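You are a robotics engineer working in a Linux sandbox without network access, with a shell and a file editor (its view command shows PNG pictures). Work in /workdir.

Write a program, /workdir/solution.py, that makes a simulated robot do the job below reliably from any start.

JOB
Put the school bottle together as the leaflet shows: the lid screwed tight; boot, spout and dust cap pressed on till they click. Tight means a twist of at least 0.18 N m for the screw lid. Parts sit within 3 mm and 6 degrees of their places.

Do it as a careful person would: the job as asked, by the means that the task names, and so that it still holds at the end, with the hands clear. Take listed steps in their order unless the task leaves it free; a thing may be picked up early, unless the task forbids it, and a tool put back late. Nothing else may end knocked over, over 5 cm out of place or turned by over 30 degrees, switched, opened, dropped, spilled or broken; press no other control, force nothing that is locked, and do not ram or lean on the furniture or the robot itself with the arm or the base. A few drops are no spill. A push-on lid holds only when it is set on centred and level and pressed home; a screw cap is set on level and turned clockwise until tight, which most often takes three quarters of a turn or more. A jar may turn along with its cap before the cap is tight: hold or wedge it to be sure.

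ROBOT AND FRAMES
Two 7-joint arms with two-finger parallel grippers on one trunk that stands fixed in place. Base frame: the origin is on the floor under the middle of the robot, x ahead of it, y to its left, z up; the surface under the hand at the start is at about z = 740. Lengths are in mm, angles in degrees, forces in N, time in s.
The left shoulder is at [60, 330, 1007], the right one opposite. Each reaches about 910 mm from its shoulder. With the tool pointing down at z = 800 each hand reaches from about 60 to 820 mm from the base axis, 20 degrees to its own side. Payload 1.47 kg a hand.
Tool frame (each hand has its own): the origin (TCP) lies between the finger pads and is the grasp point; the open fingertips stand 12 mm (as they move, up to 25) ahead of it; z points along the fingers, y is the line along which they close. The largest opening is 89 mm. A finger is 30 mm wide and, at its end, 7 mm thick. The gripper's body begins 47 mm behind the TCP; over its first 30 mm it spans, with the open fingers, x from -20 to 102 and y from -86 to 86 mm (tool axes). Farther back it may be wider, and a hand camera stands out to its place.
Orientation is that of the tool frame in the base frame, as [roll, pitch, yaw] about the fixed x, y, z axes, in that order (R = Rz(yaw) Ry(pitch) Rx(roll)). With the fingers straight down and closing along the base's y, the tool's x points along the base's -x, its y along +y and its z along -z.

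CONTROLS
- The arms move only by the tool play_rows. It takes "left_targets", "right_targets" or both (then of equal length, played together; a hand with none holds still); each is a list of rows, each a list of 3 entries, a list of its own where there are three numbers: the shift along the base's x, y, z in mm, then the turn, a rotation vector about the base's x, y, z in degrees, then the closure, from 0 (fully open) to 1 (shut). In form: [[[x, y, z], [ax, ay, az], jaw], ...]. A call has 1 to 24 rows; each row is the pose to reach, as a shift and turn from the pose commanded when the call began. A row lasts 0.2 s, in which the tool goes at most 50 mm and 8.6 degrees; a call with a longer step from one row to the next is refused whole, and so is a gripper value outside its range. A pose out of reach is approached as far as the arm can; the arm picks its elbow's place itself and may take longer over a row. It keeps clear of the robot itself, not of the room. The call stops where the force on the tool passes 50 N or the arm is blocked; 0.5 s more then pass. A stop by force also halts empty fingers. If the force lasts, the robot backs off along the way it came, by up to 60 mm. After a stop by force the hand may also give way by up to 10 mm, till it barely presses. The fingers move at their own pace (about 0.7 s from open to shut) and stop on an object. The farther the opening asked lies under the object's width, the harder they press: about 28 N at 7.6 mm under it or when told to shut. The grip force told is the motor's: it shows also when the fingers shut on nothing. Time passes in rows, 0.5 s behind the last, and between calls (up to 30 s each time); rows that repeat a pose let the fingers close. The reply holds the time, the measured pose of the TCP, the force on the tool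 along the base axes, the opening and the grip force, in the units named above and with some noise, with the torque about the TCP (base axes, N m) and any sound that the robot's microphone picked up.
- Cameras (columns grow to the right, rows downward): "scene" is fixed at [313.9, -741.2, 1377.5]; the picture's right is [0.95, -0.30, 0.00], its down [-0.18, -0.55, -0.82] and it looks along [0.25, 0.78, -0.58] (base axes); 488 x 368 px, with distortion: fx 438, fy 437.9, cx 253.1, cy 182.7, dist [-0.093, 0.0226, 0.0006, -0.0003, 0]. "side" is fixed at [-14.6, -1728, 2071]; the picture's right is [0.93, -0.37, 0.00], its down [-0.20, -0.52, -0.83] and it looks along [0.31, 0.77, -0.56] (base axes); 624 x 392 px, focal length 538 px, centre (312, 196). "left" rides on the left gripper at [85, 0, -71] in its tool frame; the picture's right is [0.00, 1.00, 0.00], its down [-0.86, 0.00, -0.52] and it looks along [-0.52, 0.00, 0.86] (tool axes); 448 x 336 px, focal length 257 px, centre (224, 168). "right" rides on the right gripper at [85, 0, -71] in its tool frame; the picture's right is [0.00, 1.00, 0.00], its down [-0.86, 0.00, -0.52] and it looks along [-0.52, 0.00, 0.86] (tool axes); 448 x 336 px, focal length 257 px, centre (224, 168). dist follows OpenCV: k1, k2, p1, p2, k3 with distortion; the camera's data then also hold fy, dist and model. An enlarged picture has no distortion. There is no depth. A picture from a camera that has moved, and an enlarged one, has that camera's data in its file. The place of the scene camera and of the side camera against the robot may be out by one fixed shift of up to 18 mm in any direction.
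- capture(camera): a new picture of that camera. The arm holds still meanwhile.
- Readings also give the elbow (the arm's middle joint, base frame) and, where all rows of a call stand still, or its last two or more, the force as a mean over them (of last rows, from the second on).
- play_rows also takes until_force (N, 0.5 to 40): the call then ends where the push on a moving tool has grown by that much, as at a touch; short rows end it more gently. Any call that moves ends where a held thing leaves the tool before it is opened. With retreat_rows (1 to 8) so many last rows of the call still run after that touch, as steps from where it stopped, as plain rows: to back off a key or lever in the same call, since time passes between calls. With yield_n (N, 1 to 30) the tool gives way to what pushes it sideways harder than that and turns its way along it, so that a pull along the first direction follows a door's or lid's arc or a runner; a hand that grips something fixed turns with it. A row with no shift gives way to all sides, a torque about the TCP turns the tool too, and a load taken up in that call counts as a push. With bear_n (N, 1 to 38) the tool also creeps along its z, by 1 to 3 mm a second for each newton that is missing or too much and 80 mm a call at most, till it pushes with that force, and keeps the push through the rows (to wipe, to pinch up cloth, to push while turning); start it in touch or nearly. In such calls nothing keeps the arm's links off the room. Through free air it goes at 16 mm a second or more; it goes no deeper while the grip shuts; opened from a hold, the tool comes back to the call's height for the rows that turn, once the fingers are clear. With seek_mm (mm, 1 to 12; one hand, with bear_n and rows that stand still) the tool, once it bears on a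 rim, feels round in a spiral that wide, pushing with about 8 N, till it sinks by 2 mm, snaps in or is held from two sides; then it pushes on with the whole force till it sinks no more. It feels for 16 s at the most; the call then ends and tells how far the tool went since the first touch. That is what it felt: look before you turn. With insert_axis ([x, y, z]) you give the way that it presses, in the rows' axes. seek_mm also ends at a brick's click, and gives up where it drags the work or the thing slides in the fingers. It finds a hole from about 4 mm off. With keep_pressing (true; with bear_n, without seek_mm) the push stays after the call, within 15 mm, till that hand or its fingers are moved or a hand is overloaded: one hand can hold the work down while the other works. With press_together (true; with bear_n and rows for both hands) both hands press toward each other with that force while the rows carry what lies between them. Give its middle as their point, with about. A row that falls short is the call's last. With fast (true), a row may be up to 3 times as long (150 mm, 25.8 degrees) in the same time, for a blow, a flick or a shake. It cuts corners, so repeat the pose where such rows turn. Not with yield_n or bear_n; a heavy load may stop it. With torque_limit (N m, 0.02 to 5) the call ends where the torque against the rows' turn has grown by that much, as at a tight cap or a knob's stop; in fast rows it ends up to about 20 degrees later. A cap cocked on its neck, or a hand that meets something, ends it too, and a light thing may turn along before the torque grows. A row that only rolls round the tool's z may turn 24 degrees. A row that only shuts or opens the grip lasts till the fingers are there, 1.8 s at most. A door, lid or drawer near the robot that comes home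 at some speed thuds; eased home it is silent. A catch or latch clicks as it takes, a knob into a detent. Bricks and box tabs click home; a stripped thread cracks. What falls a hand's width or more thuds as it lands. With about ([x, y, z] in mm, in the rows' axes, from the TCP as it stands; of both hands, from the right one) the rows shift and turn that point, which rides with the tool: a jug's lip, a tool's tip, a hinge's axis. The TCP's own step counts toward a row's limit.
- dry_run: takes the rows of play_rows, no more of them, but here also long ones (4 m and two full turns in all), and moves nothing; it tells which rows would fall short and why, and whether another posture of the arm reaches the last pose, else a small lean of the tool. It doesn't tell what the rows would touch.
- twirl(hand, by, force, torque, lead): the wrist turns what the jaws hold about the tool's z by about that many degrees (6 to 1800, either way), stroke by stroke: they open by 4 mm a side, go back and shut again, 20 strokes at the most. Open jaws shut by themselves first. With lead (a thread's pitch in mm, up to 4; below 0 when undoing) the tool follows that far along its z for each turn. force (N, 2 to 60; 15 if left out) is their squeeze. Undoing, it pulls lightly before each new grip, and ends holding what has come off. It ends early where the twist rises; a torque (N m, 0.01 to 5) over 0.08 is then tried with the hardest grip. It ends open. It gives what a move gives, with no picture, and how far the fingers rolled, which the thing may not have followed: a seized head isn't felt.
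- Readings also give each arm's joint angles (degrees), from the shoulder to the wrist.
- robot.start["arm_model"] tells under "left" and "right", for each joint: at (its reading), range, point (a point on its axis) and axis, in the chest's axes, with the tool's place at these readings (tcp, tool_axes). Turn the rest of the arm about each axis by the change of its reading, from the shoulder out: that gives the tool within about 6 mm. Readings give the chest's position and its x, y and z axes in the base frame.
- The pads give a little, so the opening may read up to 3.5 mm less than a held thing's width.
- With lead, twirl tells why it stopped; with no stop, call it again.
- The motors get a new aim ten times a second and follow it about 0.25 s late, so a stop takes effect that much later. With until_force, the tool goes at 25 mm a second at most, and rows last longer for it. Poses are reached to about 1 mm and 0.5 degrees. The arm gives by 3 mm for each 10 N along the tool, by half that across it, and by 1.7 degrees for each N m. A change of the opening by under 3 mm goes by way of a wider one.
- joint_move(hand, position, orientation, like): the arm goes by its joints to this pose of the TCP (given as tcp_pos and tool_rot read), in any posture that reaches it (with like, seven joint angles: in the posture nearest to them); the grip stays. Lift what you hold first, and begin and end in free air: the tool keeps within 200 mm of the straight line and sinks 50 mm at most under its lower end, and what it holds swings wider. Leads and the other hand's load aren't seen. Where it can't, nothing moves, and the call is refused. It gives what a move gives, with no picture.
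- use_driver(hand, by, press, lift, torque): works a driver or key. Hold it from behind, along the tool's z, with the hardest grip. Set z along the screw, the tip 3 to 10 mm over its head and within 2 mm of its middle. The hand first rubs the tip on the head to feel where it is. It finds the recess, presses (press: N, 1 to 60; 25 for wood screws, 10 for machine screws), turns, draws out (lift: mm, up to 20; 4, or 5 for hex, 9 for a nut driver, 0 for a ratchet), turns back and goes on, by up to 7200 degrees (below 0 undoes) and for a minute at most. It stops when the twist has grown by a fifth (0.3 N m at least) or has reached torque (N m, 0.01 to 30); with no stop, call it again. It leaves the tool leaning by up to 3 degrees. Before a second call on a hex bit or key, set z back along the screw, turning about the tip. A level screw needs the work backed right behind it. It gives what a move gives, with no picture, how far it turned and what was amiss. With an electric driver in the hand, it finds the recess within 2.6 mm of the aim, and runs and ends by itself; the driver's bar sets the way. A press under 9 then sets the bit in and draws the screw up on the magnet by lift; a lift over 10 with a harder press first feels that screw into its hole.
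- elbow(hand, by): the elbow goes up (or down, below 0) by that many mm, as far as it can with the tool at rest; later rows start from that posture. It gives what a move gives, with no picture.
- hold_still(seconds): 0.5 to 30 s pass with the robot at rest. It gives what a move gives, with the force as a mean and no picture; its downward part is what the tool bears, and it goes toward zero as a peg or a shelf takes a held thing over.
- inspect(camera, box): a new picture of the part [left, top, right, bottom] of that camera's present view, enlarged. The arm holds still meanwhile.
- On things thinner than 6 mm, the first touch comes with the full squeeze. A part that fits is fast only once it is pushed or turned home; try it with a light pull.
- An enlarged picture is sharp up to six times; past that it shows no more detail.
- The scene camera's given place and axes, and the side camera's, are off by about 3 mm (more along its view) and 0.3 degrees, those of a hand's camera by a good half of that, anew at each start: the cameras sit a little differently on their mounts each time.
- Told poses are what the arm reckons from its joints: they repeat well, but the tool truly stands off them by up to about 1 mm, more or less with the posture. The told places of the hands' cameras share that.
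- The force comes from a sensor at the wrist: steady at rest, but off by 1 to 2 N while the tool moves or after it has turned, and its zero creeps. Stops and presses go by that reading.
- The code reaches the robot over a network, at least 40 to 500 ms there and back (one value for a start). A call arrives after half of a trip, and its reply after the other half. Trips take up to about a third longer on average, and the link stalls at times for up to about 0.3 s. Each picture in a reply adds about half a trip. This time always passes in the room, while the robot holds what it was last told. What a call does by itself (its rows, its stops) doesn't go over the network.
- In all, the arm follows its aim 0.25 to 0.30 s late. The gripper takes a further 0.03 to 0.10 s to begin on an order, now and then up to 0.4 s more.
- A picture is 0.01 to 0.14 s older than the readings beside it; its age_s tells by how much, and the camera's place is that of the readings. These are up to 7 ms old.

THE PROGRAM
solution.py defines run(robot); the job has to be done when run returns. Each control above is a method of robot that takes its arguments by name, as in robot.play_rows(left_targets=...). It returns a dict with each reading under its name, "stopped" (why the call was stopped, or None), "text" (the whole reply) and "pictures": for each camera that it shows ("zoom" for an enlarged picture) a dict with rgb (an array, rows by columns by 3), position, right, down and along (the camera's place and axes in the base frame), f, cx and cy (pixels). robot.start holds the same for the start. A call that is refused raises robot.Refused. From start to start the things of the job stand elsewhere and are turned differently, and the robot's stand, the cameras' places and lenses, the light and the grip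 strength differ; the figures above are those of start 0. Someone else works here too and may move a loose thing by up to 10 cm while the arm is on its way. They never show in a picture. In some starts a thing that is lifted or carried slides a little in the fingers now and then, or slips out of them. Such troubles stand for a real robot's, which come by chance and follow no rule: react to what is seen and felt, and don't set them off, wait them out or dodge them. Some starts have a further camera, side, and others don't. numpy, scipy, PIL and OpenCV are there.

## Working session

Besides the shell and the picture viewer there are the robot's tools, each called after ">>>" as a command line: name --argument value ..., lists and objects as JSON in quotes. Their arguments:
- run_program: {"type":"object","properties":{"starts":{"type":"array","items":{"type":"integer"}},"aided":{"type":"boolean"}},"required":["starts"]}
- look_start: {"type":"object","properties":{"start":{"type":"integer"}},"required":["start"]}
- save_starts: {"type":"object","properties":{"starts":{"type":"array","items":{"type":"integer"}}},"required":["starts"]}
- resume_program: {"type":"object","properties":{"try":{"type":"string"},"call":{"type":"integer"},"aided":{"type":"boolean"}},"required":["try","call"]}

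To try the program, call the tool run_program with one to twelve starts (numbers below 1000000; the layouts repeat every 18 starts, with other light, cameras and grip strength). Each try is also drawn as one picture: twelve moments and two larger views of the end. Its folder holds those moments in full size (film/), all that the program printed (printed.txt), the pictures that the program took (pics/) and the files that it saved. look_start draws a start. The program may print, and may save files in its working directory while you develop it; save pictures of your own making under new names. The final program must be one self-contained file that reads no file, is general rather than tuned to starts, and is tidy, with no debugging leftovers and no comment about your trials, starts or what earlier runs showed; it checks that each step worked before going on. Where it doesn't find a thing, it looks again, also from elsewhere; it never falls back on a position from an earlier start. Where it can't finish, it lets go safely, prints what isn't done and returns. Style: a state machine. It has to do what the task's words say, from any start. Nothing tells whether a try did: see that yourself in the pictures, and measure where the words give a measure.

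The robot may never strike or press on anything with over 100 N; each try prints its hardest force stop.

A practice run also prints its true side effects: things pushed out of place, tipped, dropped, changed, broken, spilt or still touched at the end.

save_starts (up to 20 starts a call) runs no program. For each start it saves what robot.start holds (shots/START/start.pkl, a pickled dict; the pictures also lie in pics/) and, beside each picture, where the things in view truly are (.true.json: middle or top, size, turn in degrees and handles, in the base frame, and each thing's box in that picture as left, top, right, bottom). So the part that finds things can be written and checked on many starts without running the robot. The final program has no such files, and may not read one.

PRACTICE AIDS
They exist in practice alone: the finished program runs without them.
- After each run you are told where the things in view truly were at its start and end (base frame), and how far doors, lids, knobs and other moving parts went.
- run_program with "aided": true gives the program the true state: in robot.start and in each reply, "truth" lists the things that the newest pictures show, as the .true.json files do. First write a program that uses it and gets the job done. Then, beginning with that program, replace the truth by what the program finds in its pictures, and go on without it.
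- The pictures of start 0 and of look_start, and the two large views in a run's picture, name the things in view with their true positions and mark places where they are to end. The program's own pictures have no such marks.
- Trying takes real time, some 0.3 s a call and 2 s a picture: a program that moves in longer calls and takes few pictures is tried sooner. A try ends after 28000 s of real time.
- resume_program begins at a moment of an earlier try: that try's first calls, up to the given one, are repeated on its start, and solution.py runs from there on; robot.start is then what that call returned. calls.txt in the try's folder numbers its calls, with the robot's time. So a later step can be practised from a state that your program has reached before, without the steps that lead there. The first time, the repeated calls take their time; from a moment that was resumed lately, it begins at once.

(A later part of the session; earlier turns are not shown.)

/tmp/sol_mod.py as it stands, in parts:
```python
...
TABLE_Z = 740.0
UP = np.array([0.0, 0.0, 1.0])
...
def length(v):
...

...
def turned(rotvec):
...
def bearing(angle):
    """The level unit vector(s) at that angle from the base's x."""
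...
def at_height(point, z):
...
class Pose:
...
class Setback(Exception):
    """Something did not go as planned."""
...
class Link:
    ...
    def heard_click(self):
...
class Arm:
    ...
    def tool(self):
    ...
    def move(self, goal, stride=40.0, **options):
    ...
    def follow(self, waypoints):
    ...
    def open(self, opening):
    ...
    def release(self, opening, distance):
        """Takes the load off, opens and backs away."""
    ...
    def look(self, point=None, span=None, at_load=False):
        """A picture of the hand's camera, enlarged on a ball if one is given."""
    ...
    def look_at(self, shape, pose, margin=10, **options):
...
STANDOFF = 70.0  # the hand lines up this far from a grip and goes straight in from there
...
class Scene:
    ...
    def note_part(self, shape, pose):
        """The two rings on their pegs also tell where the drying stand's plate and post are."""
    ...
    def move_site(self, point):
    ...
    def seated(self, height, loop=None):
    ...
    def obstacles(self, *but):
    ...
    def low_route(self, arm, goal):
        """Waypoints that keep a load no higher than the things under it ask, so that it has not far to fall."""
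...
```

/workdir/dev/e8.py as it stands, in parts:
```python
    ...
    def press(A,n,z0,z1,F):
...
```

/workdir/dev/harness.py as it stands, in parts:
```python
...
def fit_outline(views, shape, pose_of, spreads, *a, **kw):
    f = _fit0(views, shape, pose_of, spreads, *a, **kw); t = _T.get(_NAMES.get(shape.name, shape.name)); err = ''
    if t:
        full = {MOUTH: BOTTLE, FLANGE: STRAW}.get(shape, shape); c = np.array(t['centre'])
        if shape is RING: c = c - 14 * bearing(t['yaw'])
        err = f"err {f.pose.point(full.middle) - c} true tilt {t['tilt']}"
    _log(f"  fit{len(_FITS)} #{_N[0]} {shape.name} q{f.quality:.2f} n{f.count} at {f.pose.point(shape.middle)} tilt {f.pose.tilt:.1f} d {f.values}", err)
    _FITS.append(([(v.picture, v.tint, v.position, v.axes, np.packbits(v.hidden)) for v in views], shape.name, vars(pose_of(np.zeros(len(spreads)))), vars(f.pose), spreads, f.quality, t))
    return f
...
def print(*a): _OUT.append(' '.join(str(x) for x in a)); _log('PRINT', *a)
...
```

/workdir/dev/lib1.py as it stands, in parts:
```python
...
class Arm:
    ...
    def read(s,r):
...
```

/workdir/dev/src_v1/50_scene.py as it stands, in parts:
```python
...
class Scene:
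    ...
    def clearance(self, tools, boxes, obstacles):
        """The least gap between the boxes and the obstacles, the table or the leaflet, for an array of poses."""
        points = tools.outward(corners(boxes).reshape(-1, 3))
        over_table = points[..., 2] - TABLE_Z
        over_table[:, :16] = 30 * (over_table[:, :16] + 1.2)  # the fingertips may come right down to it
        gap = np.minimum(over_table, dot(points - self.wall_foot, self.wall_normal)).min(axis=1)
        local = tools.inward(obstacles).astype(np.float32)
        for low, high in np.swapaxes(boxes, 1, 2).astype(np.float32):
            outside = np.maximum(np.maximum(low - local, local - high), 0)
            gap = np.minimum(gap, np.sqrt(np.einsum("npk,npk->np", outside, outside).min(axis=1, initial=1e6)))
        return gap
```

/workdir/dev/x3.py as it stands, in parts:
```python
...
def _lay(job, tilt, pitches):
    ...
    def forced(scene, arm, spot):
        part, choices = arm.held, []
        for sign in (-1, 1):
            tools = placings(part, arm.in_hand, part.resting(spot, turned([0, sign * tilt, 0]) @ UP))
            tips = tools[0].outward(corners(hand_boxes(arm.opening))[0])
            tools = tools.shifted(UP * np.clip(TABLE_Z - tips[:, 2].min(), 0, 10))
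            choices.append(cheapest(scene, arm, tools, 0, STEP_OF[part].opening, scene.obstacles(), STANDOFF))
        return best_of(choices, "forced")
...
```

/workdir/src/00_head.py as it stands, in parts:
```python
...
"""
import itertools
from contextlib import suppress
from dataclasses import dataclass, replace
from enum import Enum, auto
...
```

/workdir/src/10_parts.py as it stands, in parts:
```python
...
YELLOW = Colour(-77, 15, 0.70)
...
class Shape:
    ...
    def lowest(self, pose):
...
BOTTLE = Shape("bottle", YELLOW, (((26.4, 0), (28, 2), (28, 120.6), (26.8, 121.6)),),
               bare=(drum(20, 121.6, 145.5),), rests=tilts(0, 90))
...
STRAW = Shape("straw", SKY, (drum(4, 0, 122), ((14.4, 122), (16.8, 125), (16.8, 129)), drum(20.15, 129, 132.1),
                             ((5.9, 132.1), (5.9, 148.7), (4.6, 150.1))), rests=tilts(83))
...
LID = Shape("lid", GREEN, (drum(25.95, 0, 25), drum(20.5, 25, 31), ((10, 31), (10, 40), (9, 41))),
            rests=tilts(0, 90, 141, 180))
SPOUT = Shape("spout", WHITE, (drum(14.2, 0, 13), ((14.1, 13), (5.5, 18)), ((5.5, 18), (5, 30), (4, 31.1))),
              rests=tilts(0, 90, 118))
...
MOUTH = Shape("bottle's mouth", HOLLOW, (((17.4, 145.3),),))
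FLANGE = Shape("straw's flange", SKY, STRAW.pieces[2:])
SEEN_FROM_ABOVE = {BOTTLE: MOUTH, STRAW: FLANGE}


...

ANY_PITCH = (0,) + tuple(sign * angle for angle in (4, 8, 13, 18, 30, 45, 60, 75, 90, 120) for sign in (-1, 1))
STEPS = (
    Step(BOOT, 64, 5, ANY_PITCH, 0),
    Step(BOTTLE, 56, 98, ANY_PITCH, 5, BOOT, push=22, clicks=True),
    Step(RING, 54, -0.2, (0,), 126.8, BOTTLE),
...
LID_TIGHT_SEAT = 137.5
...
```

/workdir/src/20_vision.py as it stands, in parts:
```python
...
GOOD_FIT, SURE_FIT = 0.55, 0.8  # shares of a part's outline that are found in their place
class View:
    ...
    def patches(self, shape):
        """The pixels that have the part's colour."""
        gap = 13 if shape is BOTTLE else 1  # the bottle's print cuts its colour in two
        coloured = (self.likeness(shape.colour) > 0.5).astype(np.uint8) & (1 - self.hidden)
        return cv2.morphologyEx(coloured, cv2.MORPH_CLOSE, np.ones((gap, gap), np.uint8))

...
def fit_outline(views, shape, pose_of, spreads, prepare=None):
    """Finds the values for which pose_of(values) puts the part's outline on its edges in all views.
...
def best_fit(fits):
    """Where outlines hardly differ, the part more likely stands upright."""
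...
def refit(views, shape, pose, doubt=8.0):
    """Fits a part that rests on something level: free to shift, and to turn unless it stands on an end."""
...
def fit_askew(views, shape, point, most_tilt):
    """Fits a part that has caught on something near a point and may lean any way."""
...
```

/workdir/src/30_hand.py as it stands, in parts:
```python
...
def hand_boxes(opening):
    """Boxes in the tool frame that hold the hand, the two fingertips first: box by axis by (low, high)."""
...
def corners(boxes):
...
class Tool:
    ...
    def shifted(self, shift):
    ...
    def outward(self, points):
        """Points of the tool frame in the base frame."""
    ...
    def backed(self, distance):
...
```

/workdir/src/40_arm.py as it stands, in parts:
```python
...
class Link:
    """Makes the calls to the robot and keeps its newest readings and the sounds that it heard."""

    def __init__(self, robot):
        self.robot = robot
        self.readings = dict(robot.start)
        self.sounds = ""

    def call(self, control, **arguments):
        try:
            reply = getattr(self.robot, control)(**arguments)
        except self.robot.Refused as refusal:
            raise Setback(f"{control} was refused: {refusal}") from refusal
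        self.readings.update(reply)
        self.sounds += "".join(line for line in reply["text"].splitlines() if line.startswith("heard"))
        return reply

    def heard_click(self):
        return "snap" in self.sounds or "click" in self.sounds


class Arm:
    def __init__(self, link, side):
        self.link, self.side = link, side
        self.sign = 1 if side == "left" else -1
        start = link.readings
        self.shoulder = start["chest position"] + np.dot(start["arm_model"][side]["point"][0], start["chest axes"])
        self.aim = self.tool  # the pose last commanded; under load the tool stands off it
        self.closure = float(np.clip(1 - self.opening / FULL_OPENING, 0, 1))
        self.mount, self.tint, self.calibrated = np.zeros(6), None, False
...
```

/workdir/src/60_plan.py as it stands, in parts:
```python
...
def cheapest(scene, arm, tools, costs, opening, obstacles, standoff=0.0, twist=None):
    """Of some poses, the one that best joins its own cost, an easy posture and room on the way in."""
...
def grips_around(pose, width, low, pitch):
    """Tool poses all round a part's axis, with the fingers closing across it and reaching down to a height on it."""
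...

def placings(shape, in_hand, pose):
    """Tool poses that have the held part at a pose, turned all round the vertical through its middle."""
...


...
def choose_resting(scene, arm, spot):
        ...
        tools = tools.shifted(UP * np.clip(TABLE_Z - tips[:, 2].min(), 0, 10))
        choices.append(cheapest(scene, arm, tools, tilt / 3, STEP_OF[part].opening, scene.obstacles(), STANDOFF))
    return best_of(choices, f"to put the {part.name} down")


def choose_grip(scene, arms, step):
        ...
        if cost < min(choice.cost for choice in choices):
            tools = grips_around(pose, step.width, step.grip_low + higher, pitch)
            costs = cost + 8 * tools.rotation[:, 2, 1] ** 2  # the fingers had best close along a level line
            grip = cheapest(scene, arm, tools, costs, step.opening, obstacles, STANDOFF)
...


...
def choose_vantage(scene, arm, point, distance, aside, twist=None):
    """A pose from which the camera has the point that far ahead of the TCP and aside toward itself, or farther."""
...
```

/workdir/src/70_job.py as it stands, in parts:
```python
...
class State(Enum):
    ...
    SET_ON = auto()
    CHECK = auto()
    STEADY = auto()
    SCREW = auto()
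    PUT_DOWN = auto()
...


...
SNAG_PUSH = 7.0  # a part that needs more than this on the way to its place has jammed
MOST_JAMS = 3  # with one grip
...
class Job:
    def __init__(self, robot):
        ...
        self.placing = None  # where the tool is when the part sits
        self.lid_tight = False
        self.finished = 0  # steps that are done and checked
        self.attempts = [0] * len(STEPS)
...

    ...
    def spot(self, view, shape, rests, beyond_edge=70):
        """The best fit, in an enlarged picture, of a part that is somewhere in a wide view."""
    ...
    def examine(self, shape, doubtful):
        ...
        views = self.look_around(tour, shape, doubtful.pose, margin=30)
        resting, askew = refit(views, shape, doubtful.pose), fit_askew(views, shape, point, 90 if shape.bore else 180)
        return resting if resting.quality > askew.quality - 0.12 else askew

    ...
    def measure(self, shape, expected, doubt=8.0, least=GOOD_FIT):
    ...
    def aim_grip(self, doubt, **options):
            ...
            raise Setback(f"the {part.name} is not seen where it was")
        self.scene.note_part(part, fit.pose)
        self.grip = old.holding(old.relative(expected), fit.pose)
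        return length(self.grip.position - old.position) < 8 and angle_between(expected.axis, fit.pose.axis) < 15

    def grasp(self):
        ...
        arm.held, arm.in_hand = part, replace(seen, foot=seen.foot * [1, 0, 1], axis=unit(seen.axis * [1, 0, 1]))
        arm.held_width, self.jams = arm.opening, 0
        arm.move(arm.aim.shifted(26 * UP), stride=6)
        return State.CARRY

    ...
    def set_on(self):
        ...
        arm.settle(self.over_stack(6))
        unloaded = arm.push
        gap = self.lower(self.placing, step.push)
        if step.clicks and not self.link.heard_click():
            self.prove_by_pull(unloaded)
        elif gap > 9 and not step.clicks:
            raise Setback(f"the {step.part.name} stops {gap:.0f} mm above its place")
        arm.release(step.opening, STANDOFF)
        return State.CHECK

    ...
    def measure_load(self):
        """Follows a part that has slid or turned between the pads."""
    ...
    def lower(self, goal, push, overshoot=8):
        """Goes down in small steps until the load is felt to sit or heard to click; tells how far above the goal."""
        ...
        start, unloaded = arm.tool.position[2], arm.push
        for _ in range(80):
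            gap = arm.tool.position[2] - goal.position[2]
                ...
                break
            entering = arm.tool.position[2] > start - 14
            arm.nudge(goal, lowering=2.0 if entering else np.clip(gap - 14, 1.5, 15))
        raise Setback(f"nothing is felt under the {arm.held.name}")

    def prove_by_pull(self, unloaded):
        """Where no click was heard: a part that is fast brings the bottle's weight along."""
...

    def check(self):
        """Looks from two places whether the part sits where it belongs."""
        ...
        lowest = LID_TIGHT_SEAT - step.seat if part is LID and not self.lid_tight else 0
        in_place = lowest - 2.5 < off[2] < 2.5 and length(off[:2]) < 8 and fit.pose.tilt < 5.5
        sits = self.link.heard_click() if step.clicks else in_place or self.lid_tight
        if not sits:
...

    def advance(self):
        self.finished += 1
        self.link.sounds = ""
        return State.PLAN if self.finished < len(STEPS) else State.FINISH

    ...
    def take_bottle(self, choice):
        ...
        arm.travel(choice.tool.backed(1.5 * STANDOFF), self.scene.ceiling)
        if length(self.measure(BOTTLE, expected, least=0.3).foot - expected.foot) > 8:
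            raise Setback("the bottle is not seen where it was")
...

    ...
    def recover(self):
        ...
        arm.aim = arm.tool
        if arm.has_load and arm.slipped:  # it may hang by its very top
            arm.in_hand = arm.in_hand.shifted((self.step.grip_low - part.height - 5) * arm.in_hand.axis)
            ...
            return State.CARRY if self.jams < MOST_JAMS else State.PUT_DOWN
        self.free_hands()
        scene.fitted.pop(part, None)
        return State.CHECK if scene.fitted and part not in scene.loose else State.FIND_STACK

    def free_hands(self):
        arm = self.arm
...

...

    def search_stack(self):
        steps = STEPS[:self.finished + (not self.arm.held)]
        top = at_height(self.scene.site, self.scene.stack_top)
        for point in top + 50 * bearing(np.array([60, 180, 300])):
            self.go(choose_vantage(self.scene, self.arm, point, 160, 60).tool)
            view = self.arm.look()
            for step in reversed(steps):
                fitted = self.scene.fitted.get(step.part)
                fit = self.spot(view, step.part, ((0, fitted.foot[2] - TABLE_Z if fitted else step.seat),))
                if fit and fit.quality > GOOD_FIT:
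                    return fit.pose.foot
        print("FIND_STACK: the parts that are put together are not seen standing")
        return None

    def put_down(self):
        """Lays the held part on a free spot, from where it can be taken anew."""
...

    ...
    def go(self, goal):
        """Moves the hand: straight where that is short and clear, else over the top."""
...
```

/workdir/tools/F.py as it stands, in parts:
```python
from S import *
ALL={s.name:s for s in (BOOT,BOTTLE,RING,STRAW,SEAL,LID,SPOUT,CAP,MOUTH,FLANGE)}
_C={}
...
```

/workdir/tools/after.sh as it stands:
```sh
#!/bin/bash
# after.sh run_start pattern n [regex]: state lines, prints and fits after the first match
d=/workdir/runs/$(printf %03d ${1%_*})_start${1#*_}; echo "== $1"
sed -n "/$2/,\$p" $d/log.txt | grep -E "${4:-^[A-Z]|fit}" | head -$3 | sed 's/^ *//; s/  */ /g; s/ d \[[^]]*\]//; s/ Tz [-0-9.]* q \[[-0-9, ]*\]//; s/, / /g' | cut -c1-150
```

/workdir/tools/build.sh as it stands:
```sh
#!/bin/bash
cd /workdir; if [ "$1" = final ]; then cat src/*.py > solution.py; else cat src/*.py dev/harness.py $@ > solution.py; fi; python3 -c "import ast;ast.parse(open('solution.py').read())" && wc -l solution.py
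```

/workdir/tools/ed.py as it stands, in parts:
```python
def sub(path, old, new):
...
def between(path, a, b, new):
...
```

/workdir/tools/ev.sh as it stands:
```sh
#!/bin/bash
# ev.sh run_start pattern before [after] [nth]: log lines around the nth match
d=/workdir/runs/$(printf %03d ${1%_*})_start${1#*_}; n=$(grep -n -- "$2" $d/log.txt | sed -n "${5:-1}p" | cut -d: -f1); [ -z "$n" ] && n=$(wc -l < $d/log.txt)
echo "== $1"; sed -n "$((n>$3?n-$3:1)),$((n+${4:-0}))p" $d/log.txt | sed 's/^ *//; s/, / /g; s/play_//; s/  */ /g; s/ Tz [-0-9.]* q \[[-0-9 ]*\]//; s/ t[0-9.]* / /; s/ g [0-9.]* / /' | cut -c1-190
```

>>> run_program --starts '[4,13]' --aided true

```text
start 4: the program ran to its end; ended at 456 s after 278 calls; force stops 0; side effects: none; picture: runs/024_start4/film.png
truly, at the start (base frame, mm): bottle boot middle [472.0, -43.0, 753.0], turned 139.0 degrees; carry ring middle [407.0, -211.0, 762.0], turned -171.0 degrees; drinking straw middle [696.0, -98.0, 753.0], turned 158.0 degrees; sealing ring middle [495.0, -197.0, 760.0], turned 99.0 degrees; school bottle middle [752.0, -250.0, 813.0], turned -86.0 degrees; screw lid middle [638.0, 123.0, 761.0], turned -106.0 degrees; drinking spout middle [605.0, 8.0, 755.0], turned -143.0 degrees; dust cap middle [572.0, -66.0, 764.0], turned 174.0 degrees; drying stand middle [490.0, -197.0, 770.0], turned -81.0 degrees
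truly, at the end (base frame, mm): bottle boot middle [472.0, -43.0, 753.0], turned 139.0 degrees; carry ring middle [407.0, -211.0, 762.0], turned -171.0 degrees; drinking straw middle [696.0, -98.0, 753.0], turned 158.0 degrees; sealing ring middle [495.0, -197.0, 760.0], turned 99.0 degrees; school bottle middle [752.0, -250.0, 813.0], turned -86.0 degrees; screw lid middle [401.0, 160.0, 761.0], turned -127.0 degrees; drinking spout middle [605.0, 8.0, 755.0], turned -143.0 degrees; dust cap middle [496.0, 83.0, 764.0], turned 45.0 degrees
[laid dust cap 90]; [laid dust cap 179.9]; [laid lid 90]; [laid lid 179.9]; Not done: lid, spout, dust cap.

start 13: the program ran to its end; ended at 156 s after 113 calls; force stops 0; side effects: none; picture: runs/024_start13/film.png
truly, at the start (base frame, mm): bottle boot middle [623.0, -68.0, 753.0], turned 98.0 degrees; carry ring middle [476.0, -222.0, 762.0], turned -166.0 degrees; drinking straw middle [385.0, -111.0, 753.0], turned -51.0 degrees; sealing ring middle [563.0, -200.0, 760.0], turned 104.0 degrees; school bottle middle [582.0, 47.0, 813.0], turned 84.0 degrees; screw lid middle [441.0, 39.0, 761.0], turned -161.0 degrees; drinking spout middle [362.0, 138.0, 755.0], turned 121.0 degrees; dust cap middle [337.0, 28.0, 764.0], turned 110.0 degrees; plait tassel middle [673.0, 322.0, 754.0], turned -90.0 degrees; moon ornament middle [666.0, 400.0, 750.0], turned -90.0 degrees; jewellery tray middle [713.0, 355.0, 745.0], turned -90.0 degrees; large head jewel middle [753.0, 315.0, 750.0], turned -90.0 degrees; drying stand middle [558.0, -202.0, 770.0], turned -76.0 degrees; medium medallion middle [758.0, 400.0, 750.0], turned -90.0 degrees; bottle leaflet middle [847.0, -31.0, 873.0], turned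 -86.0 degrees
truly, at the end (base frame, mm): bottle boot middle [623.0, -68.0, 753.0], turned 98.0 degrees; carry ring middle [476.0, -222.0, 762.0], turned -166.0 degrees; drinking straw middle [385.0, -111.0, 753.0], turned -51.0 degrees; sealing ring middle [563.0, -200.0, 760.0], turned 104.0 degrees; school bottle middle [582.0, 47.0, 813.0], turned 84.0 degrees; screw lid middle [441.0, 39.0, 761.0], turned -161.0 degrees; drinking spout middle [362.0, 138.0, 755.0], turned 121.0 degrees; dust cap middle [499.0, -79.0, 765.0], turned -40.0 degrees
[laid dust cap 90]; PLAN: no hand finds room or reach for the dust cap; Not done: boot, bottle, carry ring, straw, sealing ring, lid, spout, dust cap.
```

```bash
cd /workdir/tools && ./after.sh 24_4 "laid dust cap 179" 60 '^PUT|^PRI|cap q0.[6-9]|cap q1|lid q0.[6-9].*tilt [1-9][0-9]' | cut -c1-100 | awk '!s[$2 $5 $4]++' | head -30
```

```text
== 24_4
PRINT [laid dust cap 179.9]
fit62 #130 dust cap q0.61 n243 at [495.6 81.4 763.8] tilt 0.0 err [-0.4 -1.6 -0.2] true tilt 180
fit65 #130 dust cap q0.68 n238 at [495.7 82.4 763.8] tilt 180.0 err [-0.3 -0.6 -0.2] true tilt 180
fit67 #136 dust cap q0.97 n470 at [495.5 82.8 769.1] tilt 0.2 err [-0.5 -0.2 5.1] true tilt 180
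fit74 #148 dust cap q0.94 n474 at [495.5 82.9 769. ] tilt 0.2 err [-0.5 -0.1 5. ] true tilt 180
PUT_DOWN lid left #160 t275.5
PRINT [laid lid 90]
fit84 #182 lid q0.97 n166 at [398.9 160.2 765.6] tilt 89.2 err [-1.1 -0.8 -0.4] true tilt 90
fit85 #185 lid q0.89 n168 at [398.9 160.3 765.7] tilt 89.4 err [-1.1 -0.7 -0.3] true tilt 90
PUT_DOWN lid left #188 t316.1
PRINT [laid lid 179.9]
fit90 #209 lid q0.63 n169 at [396. 155. 762.5] tilt 135.4 err [-4. -6. -3.5] true tilt 90
fit91 #209 lid q0.89 n169 at [400.2 159.3 760.5] tilt 180.0 err [ 0.2 -1.7 -5.5] true tilt 90
fit100 #211 dust cap q0.72 n236 at [495.6 82.7 763.8] tilt 180.0 err [-0.4 -0.3 -0.2] true tilt 180
fit101 #223 lid q0.89 n342 at [400.2 159.3 760.3] tilt 180.0 err [ 0.2 -1.7 -5.7] true tilt 90
fit102 #223 lid q0.91 n341 at [400.1 159.2 776. ] tilt 0.7 err [ 0.1 -1.8 10. ] true tilt 90
fit103 #223 lid q0.90 n340 at [400.1 159.4 760.1] tilt 179.3 err [ 0.1 -1.6 -5.9] true tilt 90
fit104 #223 lid q0.90 n341 at [400.1 159.2 776.1] tilt 0.7 err [ 0.1 -1.8 10.1] true tilt 90
fit105 #223 lid q0.91 n339 at [400.1 159.4 760.1] tilt 179.3 err [ 0.1 -1.6 -5.9] true tilt 90
fit106 #223 lid q0.91 n340 at [400.1 159.2 776.1] tilt 0.7 err [ 0.1 -1.8 10.1] true tilt 90
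fit109 #228 lid q0.96 n169 at [400.1 159.4 760.4] tilt 180.0 err [ 0.1 -1.6 -5.6] true tilt 90
fit110 #231 lid q0.81 n167 at [400.1 159.6 760.4] tilt 180.0 err [ 0.1 -1.4 -5.6] true tilt 90
PUT_DOWN lid left #234 t392.6
fit111 #254 lid q0.98 n195 at [402.6 158.6 765.8] tilt 89.6 err [-0.4 -0.4 -0.2] true tilt 90
fit112 #257 lid q0.85 n208 at [402.5 158.3 765.9] tilt 88.2 err [-0.5 -0.7 -0.1] true tilt 90
PUT_DOWN lid left #260 t430.8
PRINT Not done: lid spout dust cap.
```

```bash
cd /workdir/tools && python3 F.py 24_4:65,67,101,109
```

```text
(no output)
```

View /workdir/view/a.png

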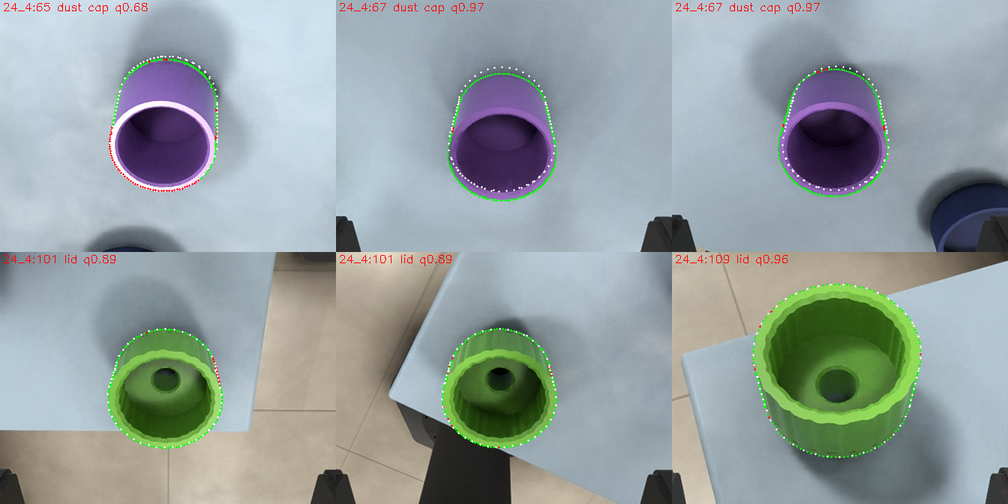

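```bash
cd /workdir/tools && cat > e.py <<'E'
from ed import *
sub('J','''        resting, askew = refit(views, shape, doubtful.pose), fit_askew(views, shape, point, 90 if shape.bore else 180)
''','''        on_ends = [shape.resting(point, turned([tilt, 0, 0]) @ UP, raised)
                   for tilt, raised in shape.rests if tilt % 180 == 0]
        resting = best_fit(refit(views, shape, pose) for pose in [doubtful.pose] + on_ends)
        askew = fit_askew(views, shape, point, 90 if shape.bore else 180)
''')
sub('L','''def placings(''','''def kept_off_table(tools, opening, most):
    """The poses, raised by up to that much where the fingertips would reach below the table."""
    tips = tools.outward(corners(hand_boxes(opening)[:2]).reshape(-1, 3))
    return tools.shifted(np.outer(np.clip(TABLE_Z - tips[..., 2].min(axis=1), 0, most), UP))


def placings(''')
between('L','        tips = tools[0].outward','        choices.append(cheapest(scene, arm, tools, tilt','''        tools = kept_off_table(tools, arm.opening, 10)
''')
sub('L','''            tools = grips_around(pose, step.width, step.grip_low + higher, pitch)
''','''            tools = kept_off_table(grips_around(pose, step.width, step.grip_low + higher, pitch), step.width, 4)
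''')
sub('S','(over_table[:, :16] + 1.2)','(over_table[:, :16] + 1)')
between('J','        unloaded = arm.push\n        gap = self.lower(self.placing','        arm.release(step.opening, STANDOFF)\n        return State.CHECK','''        gap = self.lower(self.placing, step.push)
        if not self.link.clicked and gap > (4 if step.clicks else 9):
            raise Setback(f"the {step.part.name} stops {gap:.0f} mm above its place")
        if step.clicks and not self.link.clicked:
            self.prove_by_pull()
''')
between('J','    def prove_by_pull','    def check(self','''    def prove_by_pull(self):
        """Where no click was heard: a part that is fast brings the one under it along."""
        arm, under, pressed = self.arm, self.step.onto, self.arm.tool
        pose, rises = self.scene.fitted[under], []
        for lift in (6, 0):
            arm.move(pressed.shifted(lift * UP), stride=2)
            fit = fit_outline([arm.look_at(under, pose)], under, lambda values: pose.shifted(values * UP), [5])
            rises.append(fit.values[0])
        if rises[0] - rises[1] < 3:
            raise Setback(f"the {self.step.part.name} has not clicked")
        self.link.clicked = True

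''')
import re
p='/workdir/src/70_job.py';s=open(p).read().replace('self.link.heard_click()','self.link.clicked').replace('self.link.sounds = ""','self.link.clicked = False');open(p,'w').write(s)
sub('J','arm.held_width, self.jams = arm.opening, 0\n','arm.held_width, self.jams, self.link.clicked = arm.opening, 0, False\n')
between('J','        if arm.has_load and arm.slipped:','        self.free_hands()\n        scene.fitted.pop','''        if arm.has_load and not self.link.clicked:
            return self.recover_load()
''')
sub('J','''    def free_hands(self):''','''    def recover_load(self):
        arm, step = self.arm, self.step
        self.jams += 1
        if arm.slipped:  # it may hang by its very top
            arm.in_hand = arm.in_hand.shifted((step.grip_low - step.part.height - 5) * arm.in_hand.axis)
            arm.held_width, self.jams = arm.opening, MOST_JAMS
        arm.follow(self.scene.low_route(arm, arm.aim)[:1])
        self.measure_load()
        return State.CARRY if self.jams < MOST_JAMS else State.PUT_DOWN

    def free_hands(self):''')
sub('A','its newest readings and the sounds that it heard."""','its newest readings, and whether a click was heard."""')
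sub('A','self.sounds = ""','self.clicked = False')
between('A','        self.sounds += ','class Arm:','''        self.clicked |= bool(re.search("^heard.*(snap|click)", reply["text"], re.MULTILINE))
        return reply


''')
sub('H','import itertools\n','import itertools\nimport re\n')
E
python3 e.py; cd ..; cat > dev/x5.py <<'E'

# ======== practice only: no hearing, a wrong belief about the stack's place, one needless undoing
class re:
    MULTILINE = 0
    @staticmethod
    def search(*a): return None
_ONCE = set()
def _astray(name, parts):
    f0 = getattr(Job, name)
    def f(self):
        key = (name, self.step.part)
        if self.step.part in parts and key not in _ONCE:
            _ONCE.add(key); self.scene.move_site(self.scene.site + 70 * bearing(100.0 * len(_ONCE))); print(f'[astray {name}]')
        return f0(self)
    setattr(Job, name, f)
_astray('carry', (STRAW, SPOUT)); _astray('steady', (LID,))
_check1 = Job.check
def _check(self):
    if self.step.part is LID and self.lid_tight and 'undo' not in _ONCE:
        _ONCE.add('undo'); self.scene.fitted[LID] = self.scene.seated(LID_TIGHT_SEAT); print('[undo]'); return State.PLAN
    return _check1(self)
Job.check = _check
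E
tools/build.sh dev/x5.py
```

```text
1813 solution.py
```

>>> run_program --starts '[7,9]' --aided true

```text
start 7: the program ran to its end; ended at 586 s after 476 calls; force stops 0; side effects: none; picture: runs/025_start7/film.png
truly, at the start (base frame, mm): bottle boot middle [492.0, 42.0, 753.0], turned 83.0 degrees; carry ring middle [434.0, -107.0, 762.0], turned 174.0 degrees; drinking straw middle [608.0, 33.0, 753.0], turned -144.0 degrees; sealing ring middle [523.0, -116.0, 760.0], turned 84.0 degrees; school bottle middle [671.0, 237.0, 813.0], turned 154.0 degrees; screw lid middle [682.0, -73.0, 761.0], turned -71.0 degrees; drinking spout middle [531.0, 197.0, 755.0], turned 2.0 degrees; dust cap middle [361.0, 50.0, 764.0], turned -52.0 degrees; drying stand middle [518.0, -115.0, 770.0], turned -96.0 degrees
truly, at the end (base frame, mm): bottle boot middle [472.0, 6.0, 753.0], turned 15.0 degrees; carry ring middle [434.0, -107.0, 762.0], turned 174.0 degrees; drinking straw middle [619.0, 3.0, 753.0], turned -147.0 degrees; sealing ring middle [523.0, -116.0, 760.0], turned 84.0 degrees; school bottle middle [472.0, 6.0, 818.0], turned 23.0 degrees; screw lid middle [682.0, -73.0, 761.0], turned -71.0 degrees; drinking spout middle [452.0, 234.0, 755.0], turned -25.0 degrees; dust cap middle [361.0, 50.0, 764.0], turned -52.0 degrees; heat knob middle [488.0, -660.0, 749.0], turned -40.0 degrees
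CARRY: stopped in row 11 (left hand): the held thing left the tool; SET_ON: nothing is felt under the bottle; FIND_STACK: the parts that are put together are not seen standing x8; CARRY: stopped in row 8 (left hand): the held thing left the tool; GRASP: the bottle is not seen where it was x2; Not done: bottle, carry ring, straw, sealing ring, lid, spout, dust cap.

start 9: the program ran to its end; ended at 695 s after 512 calls; force stops 0; side effects: none; picture: runs/025_start9/film.png
truly, at the start (base frame, mm): bottle boot middle [626.0, -70.0, 753.0], turned 135.0 degrees; carry ring middle [486.0, -201.0, 762.0], turned 180.0 degrees; drinking straw middle [419.0, -270.0, 753.0], turned 65.0 degrees; sealing ring middle [575.0, -201.0, 760.0], turned 90.0 degrees; school bottle middle [513.0, -94.0, 813.0], turned -152.0 degrees; screw lid middle [430.0, -40.0, 761.0], turned -2.0 degrees; drinking spout middle [480.0, 50.0, 755.0], turned -135.0 degrees; dust cap middle [483.0, 128.0, 764.0], turned -43.0 degrees; drying stand middle [570.0, -201.0, 770.0], turned -90.0 degrees; plait tassel middle [673.0, 322.0, 754.0], turned -90.0 degrees
truly, at the end (base frame, mm): bottle boot middle [562.0, -35.0, 753.0], turned 144.0 degrees; carry ring middle [486.0, -201.0, 762.0], turned 180.0 degrees; drinking straw middle [419.0, -270.0, 753.0], turned 65.0 degrees; sealing ring middle [575.0, -201.0, 760.0], turned 90.0 degrees; school bottle middle [562.0, -35.0, 818.0], turned -94.0 degrees; screw lid middle [430.0, -40.0, 761.0], turned -2.0 degrees; drinking spout middle [480.0, 50.0, 755.0], turned -135.0 degrees; dust cap middle [483.0, 128.0, 764.0], turned -43.0 degrees
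SET_ON: nothing is felt under the bottle; FIND_STACK: the parts that are put together are not seen standing x11; Not done: bottle, carry ring, straw, sealing ring, lid, spout, dust cap.
```

```bash
cd /workdir && tools/ev.sh 25_9 "nothing is felt" 11 0 1 | cut -c1-110; tools/ev.sh 25_7 "left the tool" 4 0 1 | cut -c1-130;  tools/ev.sh 25_7 "GRASP: the bottle is not" 9 0 1 | cut -c1-150; grep -c "^CARRY" runs/02[0-5]*/log.txt | awk -F: '{s+=$2} END {print s, "carries"}'; grep "PRINT.*left the tool" runs/01[4-9]*/log.txt runs/02*/log.txt | cut -c6-70
```

```text
== 25_9
#117 l 1 [380.7 -160.4 865.1] [179.9 0.2 20.2] w 56.0 F [-0.3 2.0 8.1]
#118 l 1 [380.8 -160.4 865.1] [179.8 0.2 20.2] w 56.0 F [-1.2 1.7 10.6]
#119 l 1 [381.0 -161.2 864.8] [-179.9 0.0 19.9] w 56.0 F [-1.5 2.6 12.6]
#120 l 1 [381.0 -161.1 864.8] [179.9 0.1 19.9] w 56.0 F [-1.1 1.9 14.3]
#121 l 1 [380.9 -161.2 864.4] [179.7 0.0 19.9] w 56.0 F [-0.3 1.4 14.7]
#122 l 1 [380.8 -161.0 862.5] [179.7 0.0 19.9] w 56.0 F [0.3 0.2 13.9]
#123 l 1 [381.0 -161.1 861.0] [179.9 0.3 19.9] w 56.0 F [-0.2 -0.7 13.3]
#124 l 1 [381.0 -161.1 860.7] [179.9 0.3 19.9] w 56.0 F [-0.3 -0.4 14.7]
#125 l 1 [380.5 -160.7 858.7] [179.8 0.3 20.0] w 56.0 F [1.1 -1.4 13.9]
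#126 l 1 [380.4 -160.5 857.1] [179.7 0.2 20.0] w 56.0 F [1.3 -1.8 13.3]
#127 l 1 [380.5 -160.8 855.4] [-179.8 0.2 20.0] w 56.0 F [0.5 -1.1 14.5]
PRINT SET_ON: nothing is felt under the bottle
== 25_7
#96 l 1 [671.3 236.6 859.6] [-180.0 0.1 100.1] w 72.8 F [-0.1 0.1 -0.1]
#97 l 1 [671.8 236.6 859.5] [-180.0 0.1 100.1] w 55.2 F [0.1 0.2 0.0]
#98 l 5 [671.4 237.0 885.4] [-180.0 0.1 100.1] w 55.2 F [0.1 0.2 -1.4]
CARRY bottle left #98 t131.2
#99 l 14 [490.0 156.9 910.4] [179.8 0.0 86.6] w 0.0 F [-0.5 -1.0 0.1] !! stopped in row 11 (left hand): the held thing left the to
== 25_7
#351 r 1 [470.0 10.0 929.8] [-179.8 -0.4 -69.7] w 73.2 F [0.0 -0.2 -0.1]
fit160 #352 bottle q0.45 n174 at [468.4 14.3 812.8] tilt 0.0 d [-1.6 4.3 0. 0. 0. -0. ] err [-0.6 4.3 -5.2] true tilt 0
GRASP bottle right #352 t399.4
#353 r 1 [468.2 14.6 923.2] [-179.8 -0.4 -69.7] w 73.2 F [0.2 -0.8 0.1]
#354 r 12 [468.7 14.5 864.7] [-179.9 -0.4 -69.7] w 73.2 F [-0.1 0.4 -0.4]
fit161 #355 bottle q0.40 n181 at [468.7 15.7 812.8] tilt 0.0 d [ 0.3 1.4 0. 0. 0. -0. ] err [-0.3 5.7 -5.2] true tilt 0
fit162 #355 bottle q0.41 n181 at [468.7 15.8 812.8] tilt 0.0 d [-1.7 7.9 0. 0. 0. -0. ] err [-0.3 5.8 -5.2] true tilt 0
fit163 #355 bottle q0.46 n211 at [469.6 70.9 768.5] tilt 90.8 d [ 0.4 9. 0.5 -0.8 0.1 9.7] err [ 0.6 60.9 -49.5] true tilt 0
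fit164 #355 bottle q0.46 n213 at [469.6 71. 768.5] tilt 90.8 d [ 3.2 5.2 0.5 -0.8 0. -0.2] err [ 0.6 61. -49.5] true tilt 0
PRINT GRASP: the bottle is not seen where it was
221 carries
019_start3/log.txt:PRINT CARRY: stopped in row 8 (right hand): th
020_start8/log.txt:PRINT GRASP: stopped in row 5 (left hand): the
021_start0/log.txt:PRINT CARRY: stopped in row 5 (right hand): th
021_start4/log.txt:PRINT GRASP: stopped in row 5 (left hand): the
023_start3/log.txt:PRINT PUT_DOWN: stopped in row 3 (left hand): 
023_start5/log.txt:PRINT CARRY: stopped in row 14 (left hand): th
025_start7/log.txt:PRINT CARRY: stopped in row 11 (left hand): th
025_start7/log.txt:PRINT CARRY: stopped in row 8 (left hand): the
```

```bash
cd /workdir/tools && cat > e.py <<'E'
from ed import *
sub('J','''        if step.clicks and not self.link.clicked:
            self.prove_by_pull()
''','')
between('J','    def prove_by_pull','    def check(self','''    def press(self):
        """Pushes with the fingertips on a part that stands in its place but has not clicked."""
        arm, scene, part = self.arm, self.scene, self.step.part
        opening = 30 if part is BOTTLE else 0
        tools = grips_around(Pose(scene.loose[part].foot, UP), opening, part.height, 0)
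        touch = cheapest(scene, arm, tools, 0.0, opening, scene.obstacles(part, *scene.fitted)).tool
        self.go(touch.backed(40))
        arm.open(opening)
        arm.move(touch.backed(6), stride=10)
        self.pressed = True
        del scene.loose[part]
        self.lower(touch, FIRM_PUSH)
        arm.move(arm.tool.backed(40), stride=10)
        arm.open(self.step.opening)
        return State.CHECK

    def holds_fast(self):
        """A light pull on the gripped part: if it is fast, the one under it is seen to come along."""
        arm, under, gripped = self.arm, self.step.onto, self.arm.aim
        pose, rises = self.scene.fitted[under], []
        for lift in (6, 0):
            arm.move(gripped.shifted(lift * UP), stride=2)
            fit = fit_outline([arm.look_at(under, pose)], under, lambda values: pose.shifted(values * UP), [5])
            rises.append(fit.values[0])
        return rises[0] - rises[1] > 3

''')
sub('J','''        arm.move(arm.aim.shifted(26 * UP), stride=6)
''','''        if self.pressed and self.holds_fast():
            self.link.clicked = True
            arm.release(step.opening, STANDOFF)
            return State.CHECK
        self.pressed = False
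        arm.move(arm.aim.shifted(26 * UP), stride=6)
''')
sub('J','''            scene.note_part(part, fit.pose)
            return State.PLAN
''','''            scene.note_part(part, fit.pose)
            return State.PRESS if step.clicks and lined_up and off[2] < 6 and not self.pressed else State.PLAN
''')
sub('J','''        in_place = lowest - 2.5 < off[2] < 2.5 and length(off[:2]) < 8 and fit.pose.tilt < 5.5
''','''        lined_up = length(off[:2]) < 8 and fit.pose.tilt < 5.5
        in_place = lined_up and lowest - 2.5 < off[2] < 2.5
''')
sub('J','''        self.link.clicked = False
        return State.PLAN if''','''        self.link.clicked = self.pressed = False
        return State.PLAN if''')
sub('J','        self.lid_tight = False\n        self.finished','        self.pressed = False  # whether the part has been pushed with the fingertips\n        self.lid_tight = False\n        self.finished')
sub('J','    CHECK = auto()\n','    CHECK = auto()\n    PRESS = auto()\n')
between('J','        for _ in range(80):','            entering =','''        for _ in range(90):
            gap, felt = arm.tool.position[2] - goal.position[2], arm.push - unloaded
            near_seat = -4 < gap < 3.5 + push / 12
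            if self.link.clicked or felt > (push if near_seat else min(push, SNAG_PUSH) if gap < 0 else SNAG_PUSH):
                return gap
            if gap < -overshoot:
                break
''')
sub('J','raise Setback(f"nothing is felt under the {arm.held.name}")','raise Setback(f"nothing is felt under the {self.step.part.name}")')
sub('P','BOOT, push=22','BOOT, push=12')
p='/workdir/src/10_parts.py';s=open(p).read().replace('push=30','push=FIRM_PUSH').replace('ANY_PITCH = (0,)','FIRM_PUSH = 30.0\nANY_PITCH = (0,)');open(p,'w').write(s)
E
python3 e.py; cd ..; tools/build.sh dev/x5.py
```

```text
1835 solution.py
```

>>> run_program --starts '[7,9]' --aided true

```text
start 7: the program ran to its end; ended at 293 s after 224 calls; force stops 0; side effects: sb bottle on the floor; picture: runs/026_start7/film.png
truly, at the start (base frame, mm): bottle boot middle [492.0, 42.0, 753.0], turned 83.0 degrees; carry ring middle [434.0, -107.0, 762.0], turned 174.0 degrees; drinking straw middle [608.0, 33.0, 753.0], turned -144.0 degrees; sealing ring middle [523.0, -116.0, 760.0], turned 84.0 degrees; school bottle middle [671.0, 237.0, 813.0], turned 154.0 degrees; screw lid middle [682.0, -73.0, 761.0], turned -71.0 degrees; drinking spout middle [531.0, 197.0, 755.0], turned 2.0 degrees; dust cap middle [361.0, 50.0, 764.0], turned -52.0 degrees; drying stand middle [518.0, -115.0, 770.0], turned -96.0 degrees
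truly, at the end (base frame, mm): bottle boot middle [403.0, 168.0, 753.0], turned 83.0 degrees; carry ring middle [434.0, -107.0, 762.0], turned 174.0 degrees; drinking straw middle [608.0, 33.0, 753.0], turned -144.0 degrees; sealing ring middle [523.0, -116.0, 760.0], turned 84.0 degrees; school bottle middle [499.0, 331.0, 28.0], turned 78.0 degrees; screw lid middle [682.0, -73.0, 761.0], turned -71.0 degrees; drinking spout middle [443.0, 129.0, 755.0], turned -111.0 degrees; dust cap middle [361.0, 50.0, 764.0], turned -52.0 degrees; heat knob middle [488.0, -660.0, 749.0], turned -40.0 degrees
CARRY: stopped in row 10 (left hand): the held thing left the tool; SURVEY: the bottle is nowhere to be seen x2; Not done: bottle, carry ring, straw, sealing ring, lid, spout, dust cap.

start 9: the program ran to its end; ended at 1281 s after 840 calls; force stops 0; side effects: none; picture: runs/026_start9/film.png
truly, at the start (base frame, mm): bottle boot middle [626.0, -70.0, 753.0], turned 135.0 degrees; carry ring middle [486.0, -201.0, 762.0], turned 180.0 degrees; drinking straw middle [419.0, -270.0, 753.0], turned 65.0 degrees; sealing ring middle [575.0, -201.0, 760.0], turned 90.0 degrees; school bottle middle [513.0, -94.0, 813.0], turned -152.0 degrees; screw lid middle [430.0, -40.0, 761.0], turned -2.0 degrees; drinking spout middle [480.0, 50.0, 755.0], turned -135.0 degrees; dust cap middle [483.0, 128.0, 764.0], turned -43.0 degrees; drying stand middle [570.0, -201.0, 770.0], turned -90.0 degrees; plait tassel middle [673.0, 322.0, 754.0], turned -90.0 degrees
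truly, at the end (base frame, mm): bottle boot middle [384.0, -161.0, 753.0], turned 66.0 degrees; carry ring middle [371.0, -155.0, 872.0], turned 157.0 degrees; drinking straw middle [384.0, -160.0, 838.0], turned 5.0 degrees; sealing ring middle [384.0, -160.0, 897.0], turned 94.0 degrees; school bottle middle [384.0, -160.0, 819.0], turned -170.0 degrees; screw lid middle [384.0, -160.0, 898.0], turned 138.0 degrees; drinking spout middle [384.0, -160.0, 925.0], turned -166.0 degrees; dust cap middle [384.0, -160.0, 927.0], turned -65.0 degrees
CHECK: the bottle is loose, -0.9 mm above its place, tilted by 2; PRESS: stopped in row 4 (left hand): the held thing left the tool; CHECK: the bottle is loose, -1.1 mm above its place, tilted by 2; [astray carry] x2; FIND_STACK: the parts that are put together are not seen standing x5; APPROACH: the straw is not seen where it was; [astray steady]; STEADY: the bottle is not seen where it was; The lid bears 0.52 N m.; [undo]; The lid bears 0.42 N m.; CHECK: the spout is loose, 0.4 mm above its place, tilted by 0; CHECK: the spout is loose, 0.3 mm above its place, tilted by 0; CHECK: the dust cap is loose, -0.8 mm above its place, tilted by 0; CHECK: the dust cap is loose, -0.8 mm above its place, tilted by 1; The bottle is put together.
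```

```bash
cd /workdir && for f in $(grep -l "PRINT.*left the tool" runs/01[4-9]*/log.txt runs/02*/log.txt); do awk -v f=${f:5:11} '/^(GRASP|CARRY|SET_ON|PUT_DOWN|PRESS) /{st=$1" "$2} /^GRASP/{n=0} /^    #/{gsub(/[\[\],]/,""); if ($14>20 && !n) {z0=$7;n=1}; if (/left the tool/) print f,st,"lift",$7-z0,"w",$12, (/thud/?"thud":"")}' $f; done; tools/ev.sh 26_9 "PRESS: stopped" 4 0 | cut -c1-150; tools/after.sh 26_9 "astray carry" 22 | cut -c1-110
```

```text
019_start3/ CARRY bottle lift 62.4 w 0.0 
020_start8/ GRASP carry lift 26.4 w 0.0 
021_start0/ CARRY bottle lift 50 w 0.0 
021_start4/ GRASP carry lift 25.9 w 0.0 
023_start3/ PUT_DOWN dust lift -8.6 w 66.7 
023_start5/ CARRY carry lift 158.2 w 0.0 thud
025_start7/ CARRY bottle lift 50.9 w 0.0 
025_start7/ CARRY bottle lift 74 w 0.0 
026_start7/ CARRY bottle lift 49.7 w 0.0 
026_start9/ PRESS bottle lift 56 w 30.4 
== 26_9
#146 l 1 [377.6 -163.1 914.8] [179.7 -0.2 40.1] w 31.8 F [-0.9 1.4 27.9]
#147 l 1 [377.7 -162.8 914.7] [179.6 -0.1 40.1] w 31.8 F [-1.3 0.9 28.6]
#148 l 1 [377.4 -162.7 914.6] [179.3 -0.1 40.1] w 32.5 F [-1.0 1.0 31.3]
#149 l 7 [375.9 -160.3 916.1] [-180.0 0.1 40.1] w 30.4 F [0.3 -0.1 0.0] !! stopped in row 4 (left hand): the held thing left the tool; the commanded p
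PRINT PRESS: stopped in row 4 (left hand): the held thing left the tool
== 26_9
PRINT [astray carry]
CARRY straw right #230 t320.0
fit79 #232 bottle's mouth q0.00 n69 at [369.9 -93.3 890.3] tilt 0.0 err [-11.1 68.7 -0.2] true tilt 0
FIND_STACK straw right #232 t324.0
PRINT FIND_STACK: the parts that are put together are not seen standing
PUT_DOWN straw right #238 t329.8
PLAN straw right #254 t351.4
APPROACH straw right #254 t351.4
fit80 #259 straw q0.99 n203 at [571.8 -26.9 753.6] tilt 83.1 err [-0.2 0.1 0.6] true tilt 83
GRASP straw right #259 t357.2
fit81 #262 straw q0.97 n189 at [572. -27. 754.] tilt 83.2 err [-0. 0. 1.] true tilt 83
CARRY straw right #267 t369.6
fit82 #269 bottle's mouth q0.00 n69 at [369.8 -92.2 890.3] tilt 0.0 err [-11.2 69.8 -0.3] true tilt 0
FIND_STACK straw right #269 t373.7
PRINT FIND_STACK: the parts that are put together are not seen standing
PUT_DOWN straw right #275 t380.3
PLAN straw right #291 t402.8
APPROACH straw right #291 t402.8
fit83 #296 straw q0.98 n205 at [558.7 -42.1 753.3] tilt 83.3 err [-0.3 -0.1 0.3] true tilt 83
PLAN straw right #296 t407.9
APPROACH straw right #296 t407.9
fit84 #301 straw q1.00 n202 at [558.6 -42. 753.1] tilt 83.3 err [-0.4 -0. 0.1] true tilt 83
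```

```bash
cd /workdir/tools && cat > e.py <<'E'
from ed import *
sub('P','''SEEN_FROM_ABOVE = {BOTTLE: MOUTH, STRAW: FLANGE}
''','''BODY = replace(BOTTLE, name="bottle's body", pieces=(((28, 20.7),) + BOTTLE.pieces[0][2:],))
SEEN_FROM_ABOVE = {BOTTLE: MOUTH, STRAW: FLANGE}  # what shows of these parts once they are in the stack
SEEN_FROM_ASIDE = {BOTTLE: BODY, STRAW: FLANGE}
''')
sub('V','gap = 13 if shape is BOTTLE else 1','gap = 13 if shape.colour is YELLOW else 1')
between('J','    def search_stack','    def put_down','''    def search_stack(self):
        scene, step = self.scene, self.step
        parts = scene.fitted if self.arm.held else {**scene.fitted, step.part: scene.seated(step.seat)}
        for point in at_height(scene.site, scene.stack_top) + 50 * bearing(np.array([60, 180, 300])):
            self.go(choose_vantage(scene, self.arm, point, 160, -30).tool)
            view = self.arm.look()
            for part, pose in reversed(parts.items()):
                shape = SEEN_FROM_ASIDE.get(part, part)
                fit = self.spot(view, shape, ((0, shape.lowest(pose) - TABLE_Z),))
                if fit and fit.quality > GOOD_FIT:
                    return fit.pose.foot
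        print("FIND_STACK: the parts that are put together are not seen standing")
        return None

''')
sub('J','self.measure(BOTTLE, expected, least=0.3)','self.measure(BODY, expected, least=0.3)')
sub('J','''        arm.move(arm.tool.backed(40), stride=10)
        arm.open(self.step.opening)
''','''        arm.move(arm.tool)
        arm.move(arm.aim.backed(40), stride=10)
        arm.open(self.step.opening)
''')
E
python3 e.py; sed -i "s/\"straw's flange\": 'drinking straw'/&, \"bottle's body\": 'school bottle'/; s/{MOUTH: BOTTLE, /{BODY: BOTTLE, MOUTH: BOTTLE, /" ../dev/harness.py; sed -i 's/MOUTH,FLANGE)/MOUTH,FLANGE,BODY)/' F.py; ./after.sh 26_9 "undo" 40 'twirl|^[A-Z]|fit' | cut -c1-200 | head -14; grep -h -A12 "^STEADY" ../runs/020_start*/log.txt | grep -o "bottle q[.0-9]* n[0-9]*" | tr '\n' ' '
```

```text
== 26_9
PRINT [undo]
PLAN lid left #579 t838.9
STEADY lid left #579 t838.9
fit139 #584 bottle q0.50 n191 at [ 383. -160.2 817.8] tilt 0.0 err [-0. -0.2 -0.2] true tilt 0
SCREW lid right #586 t851.9
fit140 #591 lid q0.89 n169 at [ 381.3 -159.8 897.8] tilt 0.0 err [-0.7 0.2 0.8] true tilt 0
#597 t926.9 r twirl0 [382.0 -159.7 913.8] [179.9 -0.3 89.5] w 64.4 g 0.2 F [0.0 0.2 0.0] !! fingers rolled: -540.0 strokes: 6
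CHECK lid left #605 t940.2
fit141 #609 lid q0.97 n259 at [ 381.5 -160.4 903. ] tilt 1.3 err [0.5 0.6 0. ] true tilt 0
PLAN lid left #609 t945.8
STEADY lid left #609 t945.8
fit142 #614 bottle q0.51 n193 at [ 381.2 -160.7 817.8] tilt 0.0 err [ 0.2 0.3 -0.2] true tilt 0
SCREW lid right #617 t962.5
bottle q0.47 n186 bottle q0.46 n227 bottle q0.48 n197 bottle q0.44 n190 bottle q0.48 n196 bottle q0.46 n188 bottle q0.50 n193 bottle q0.57 n180 bottle q0.48 n190 bottle q0.49 n196 bottle q0.53 n189 
```

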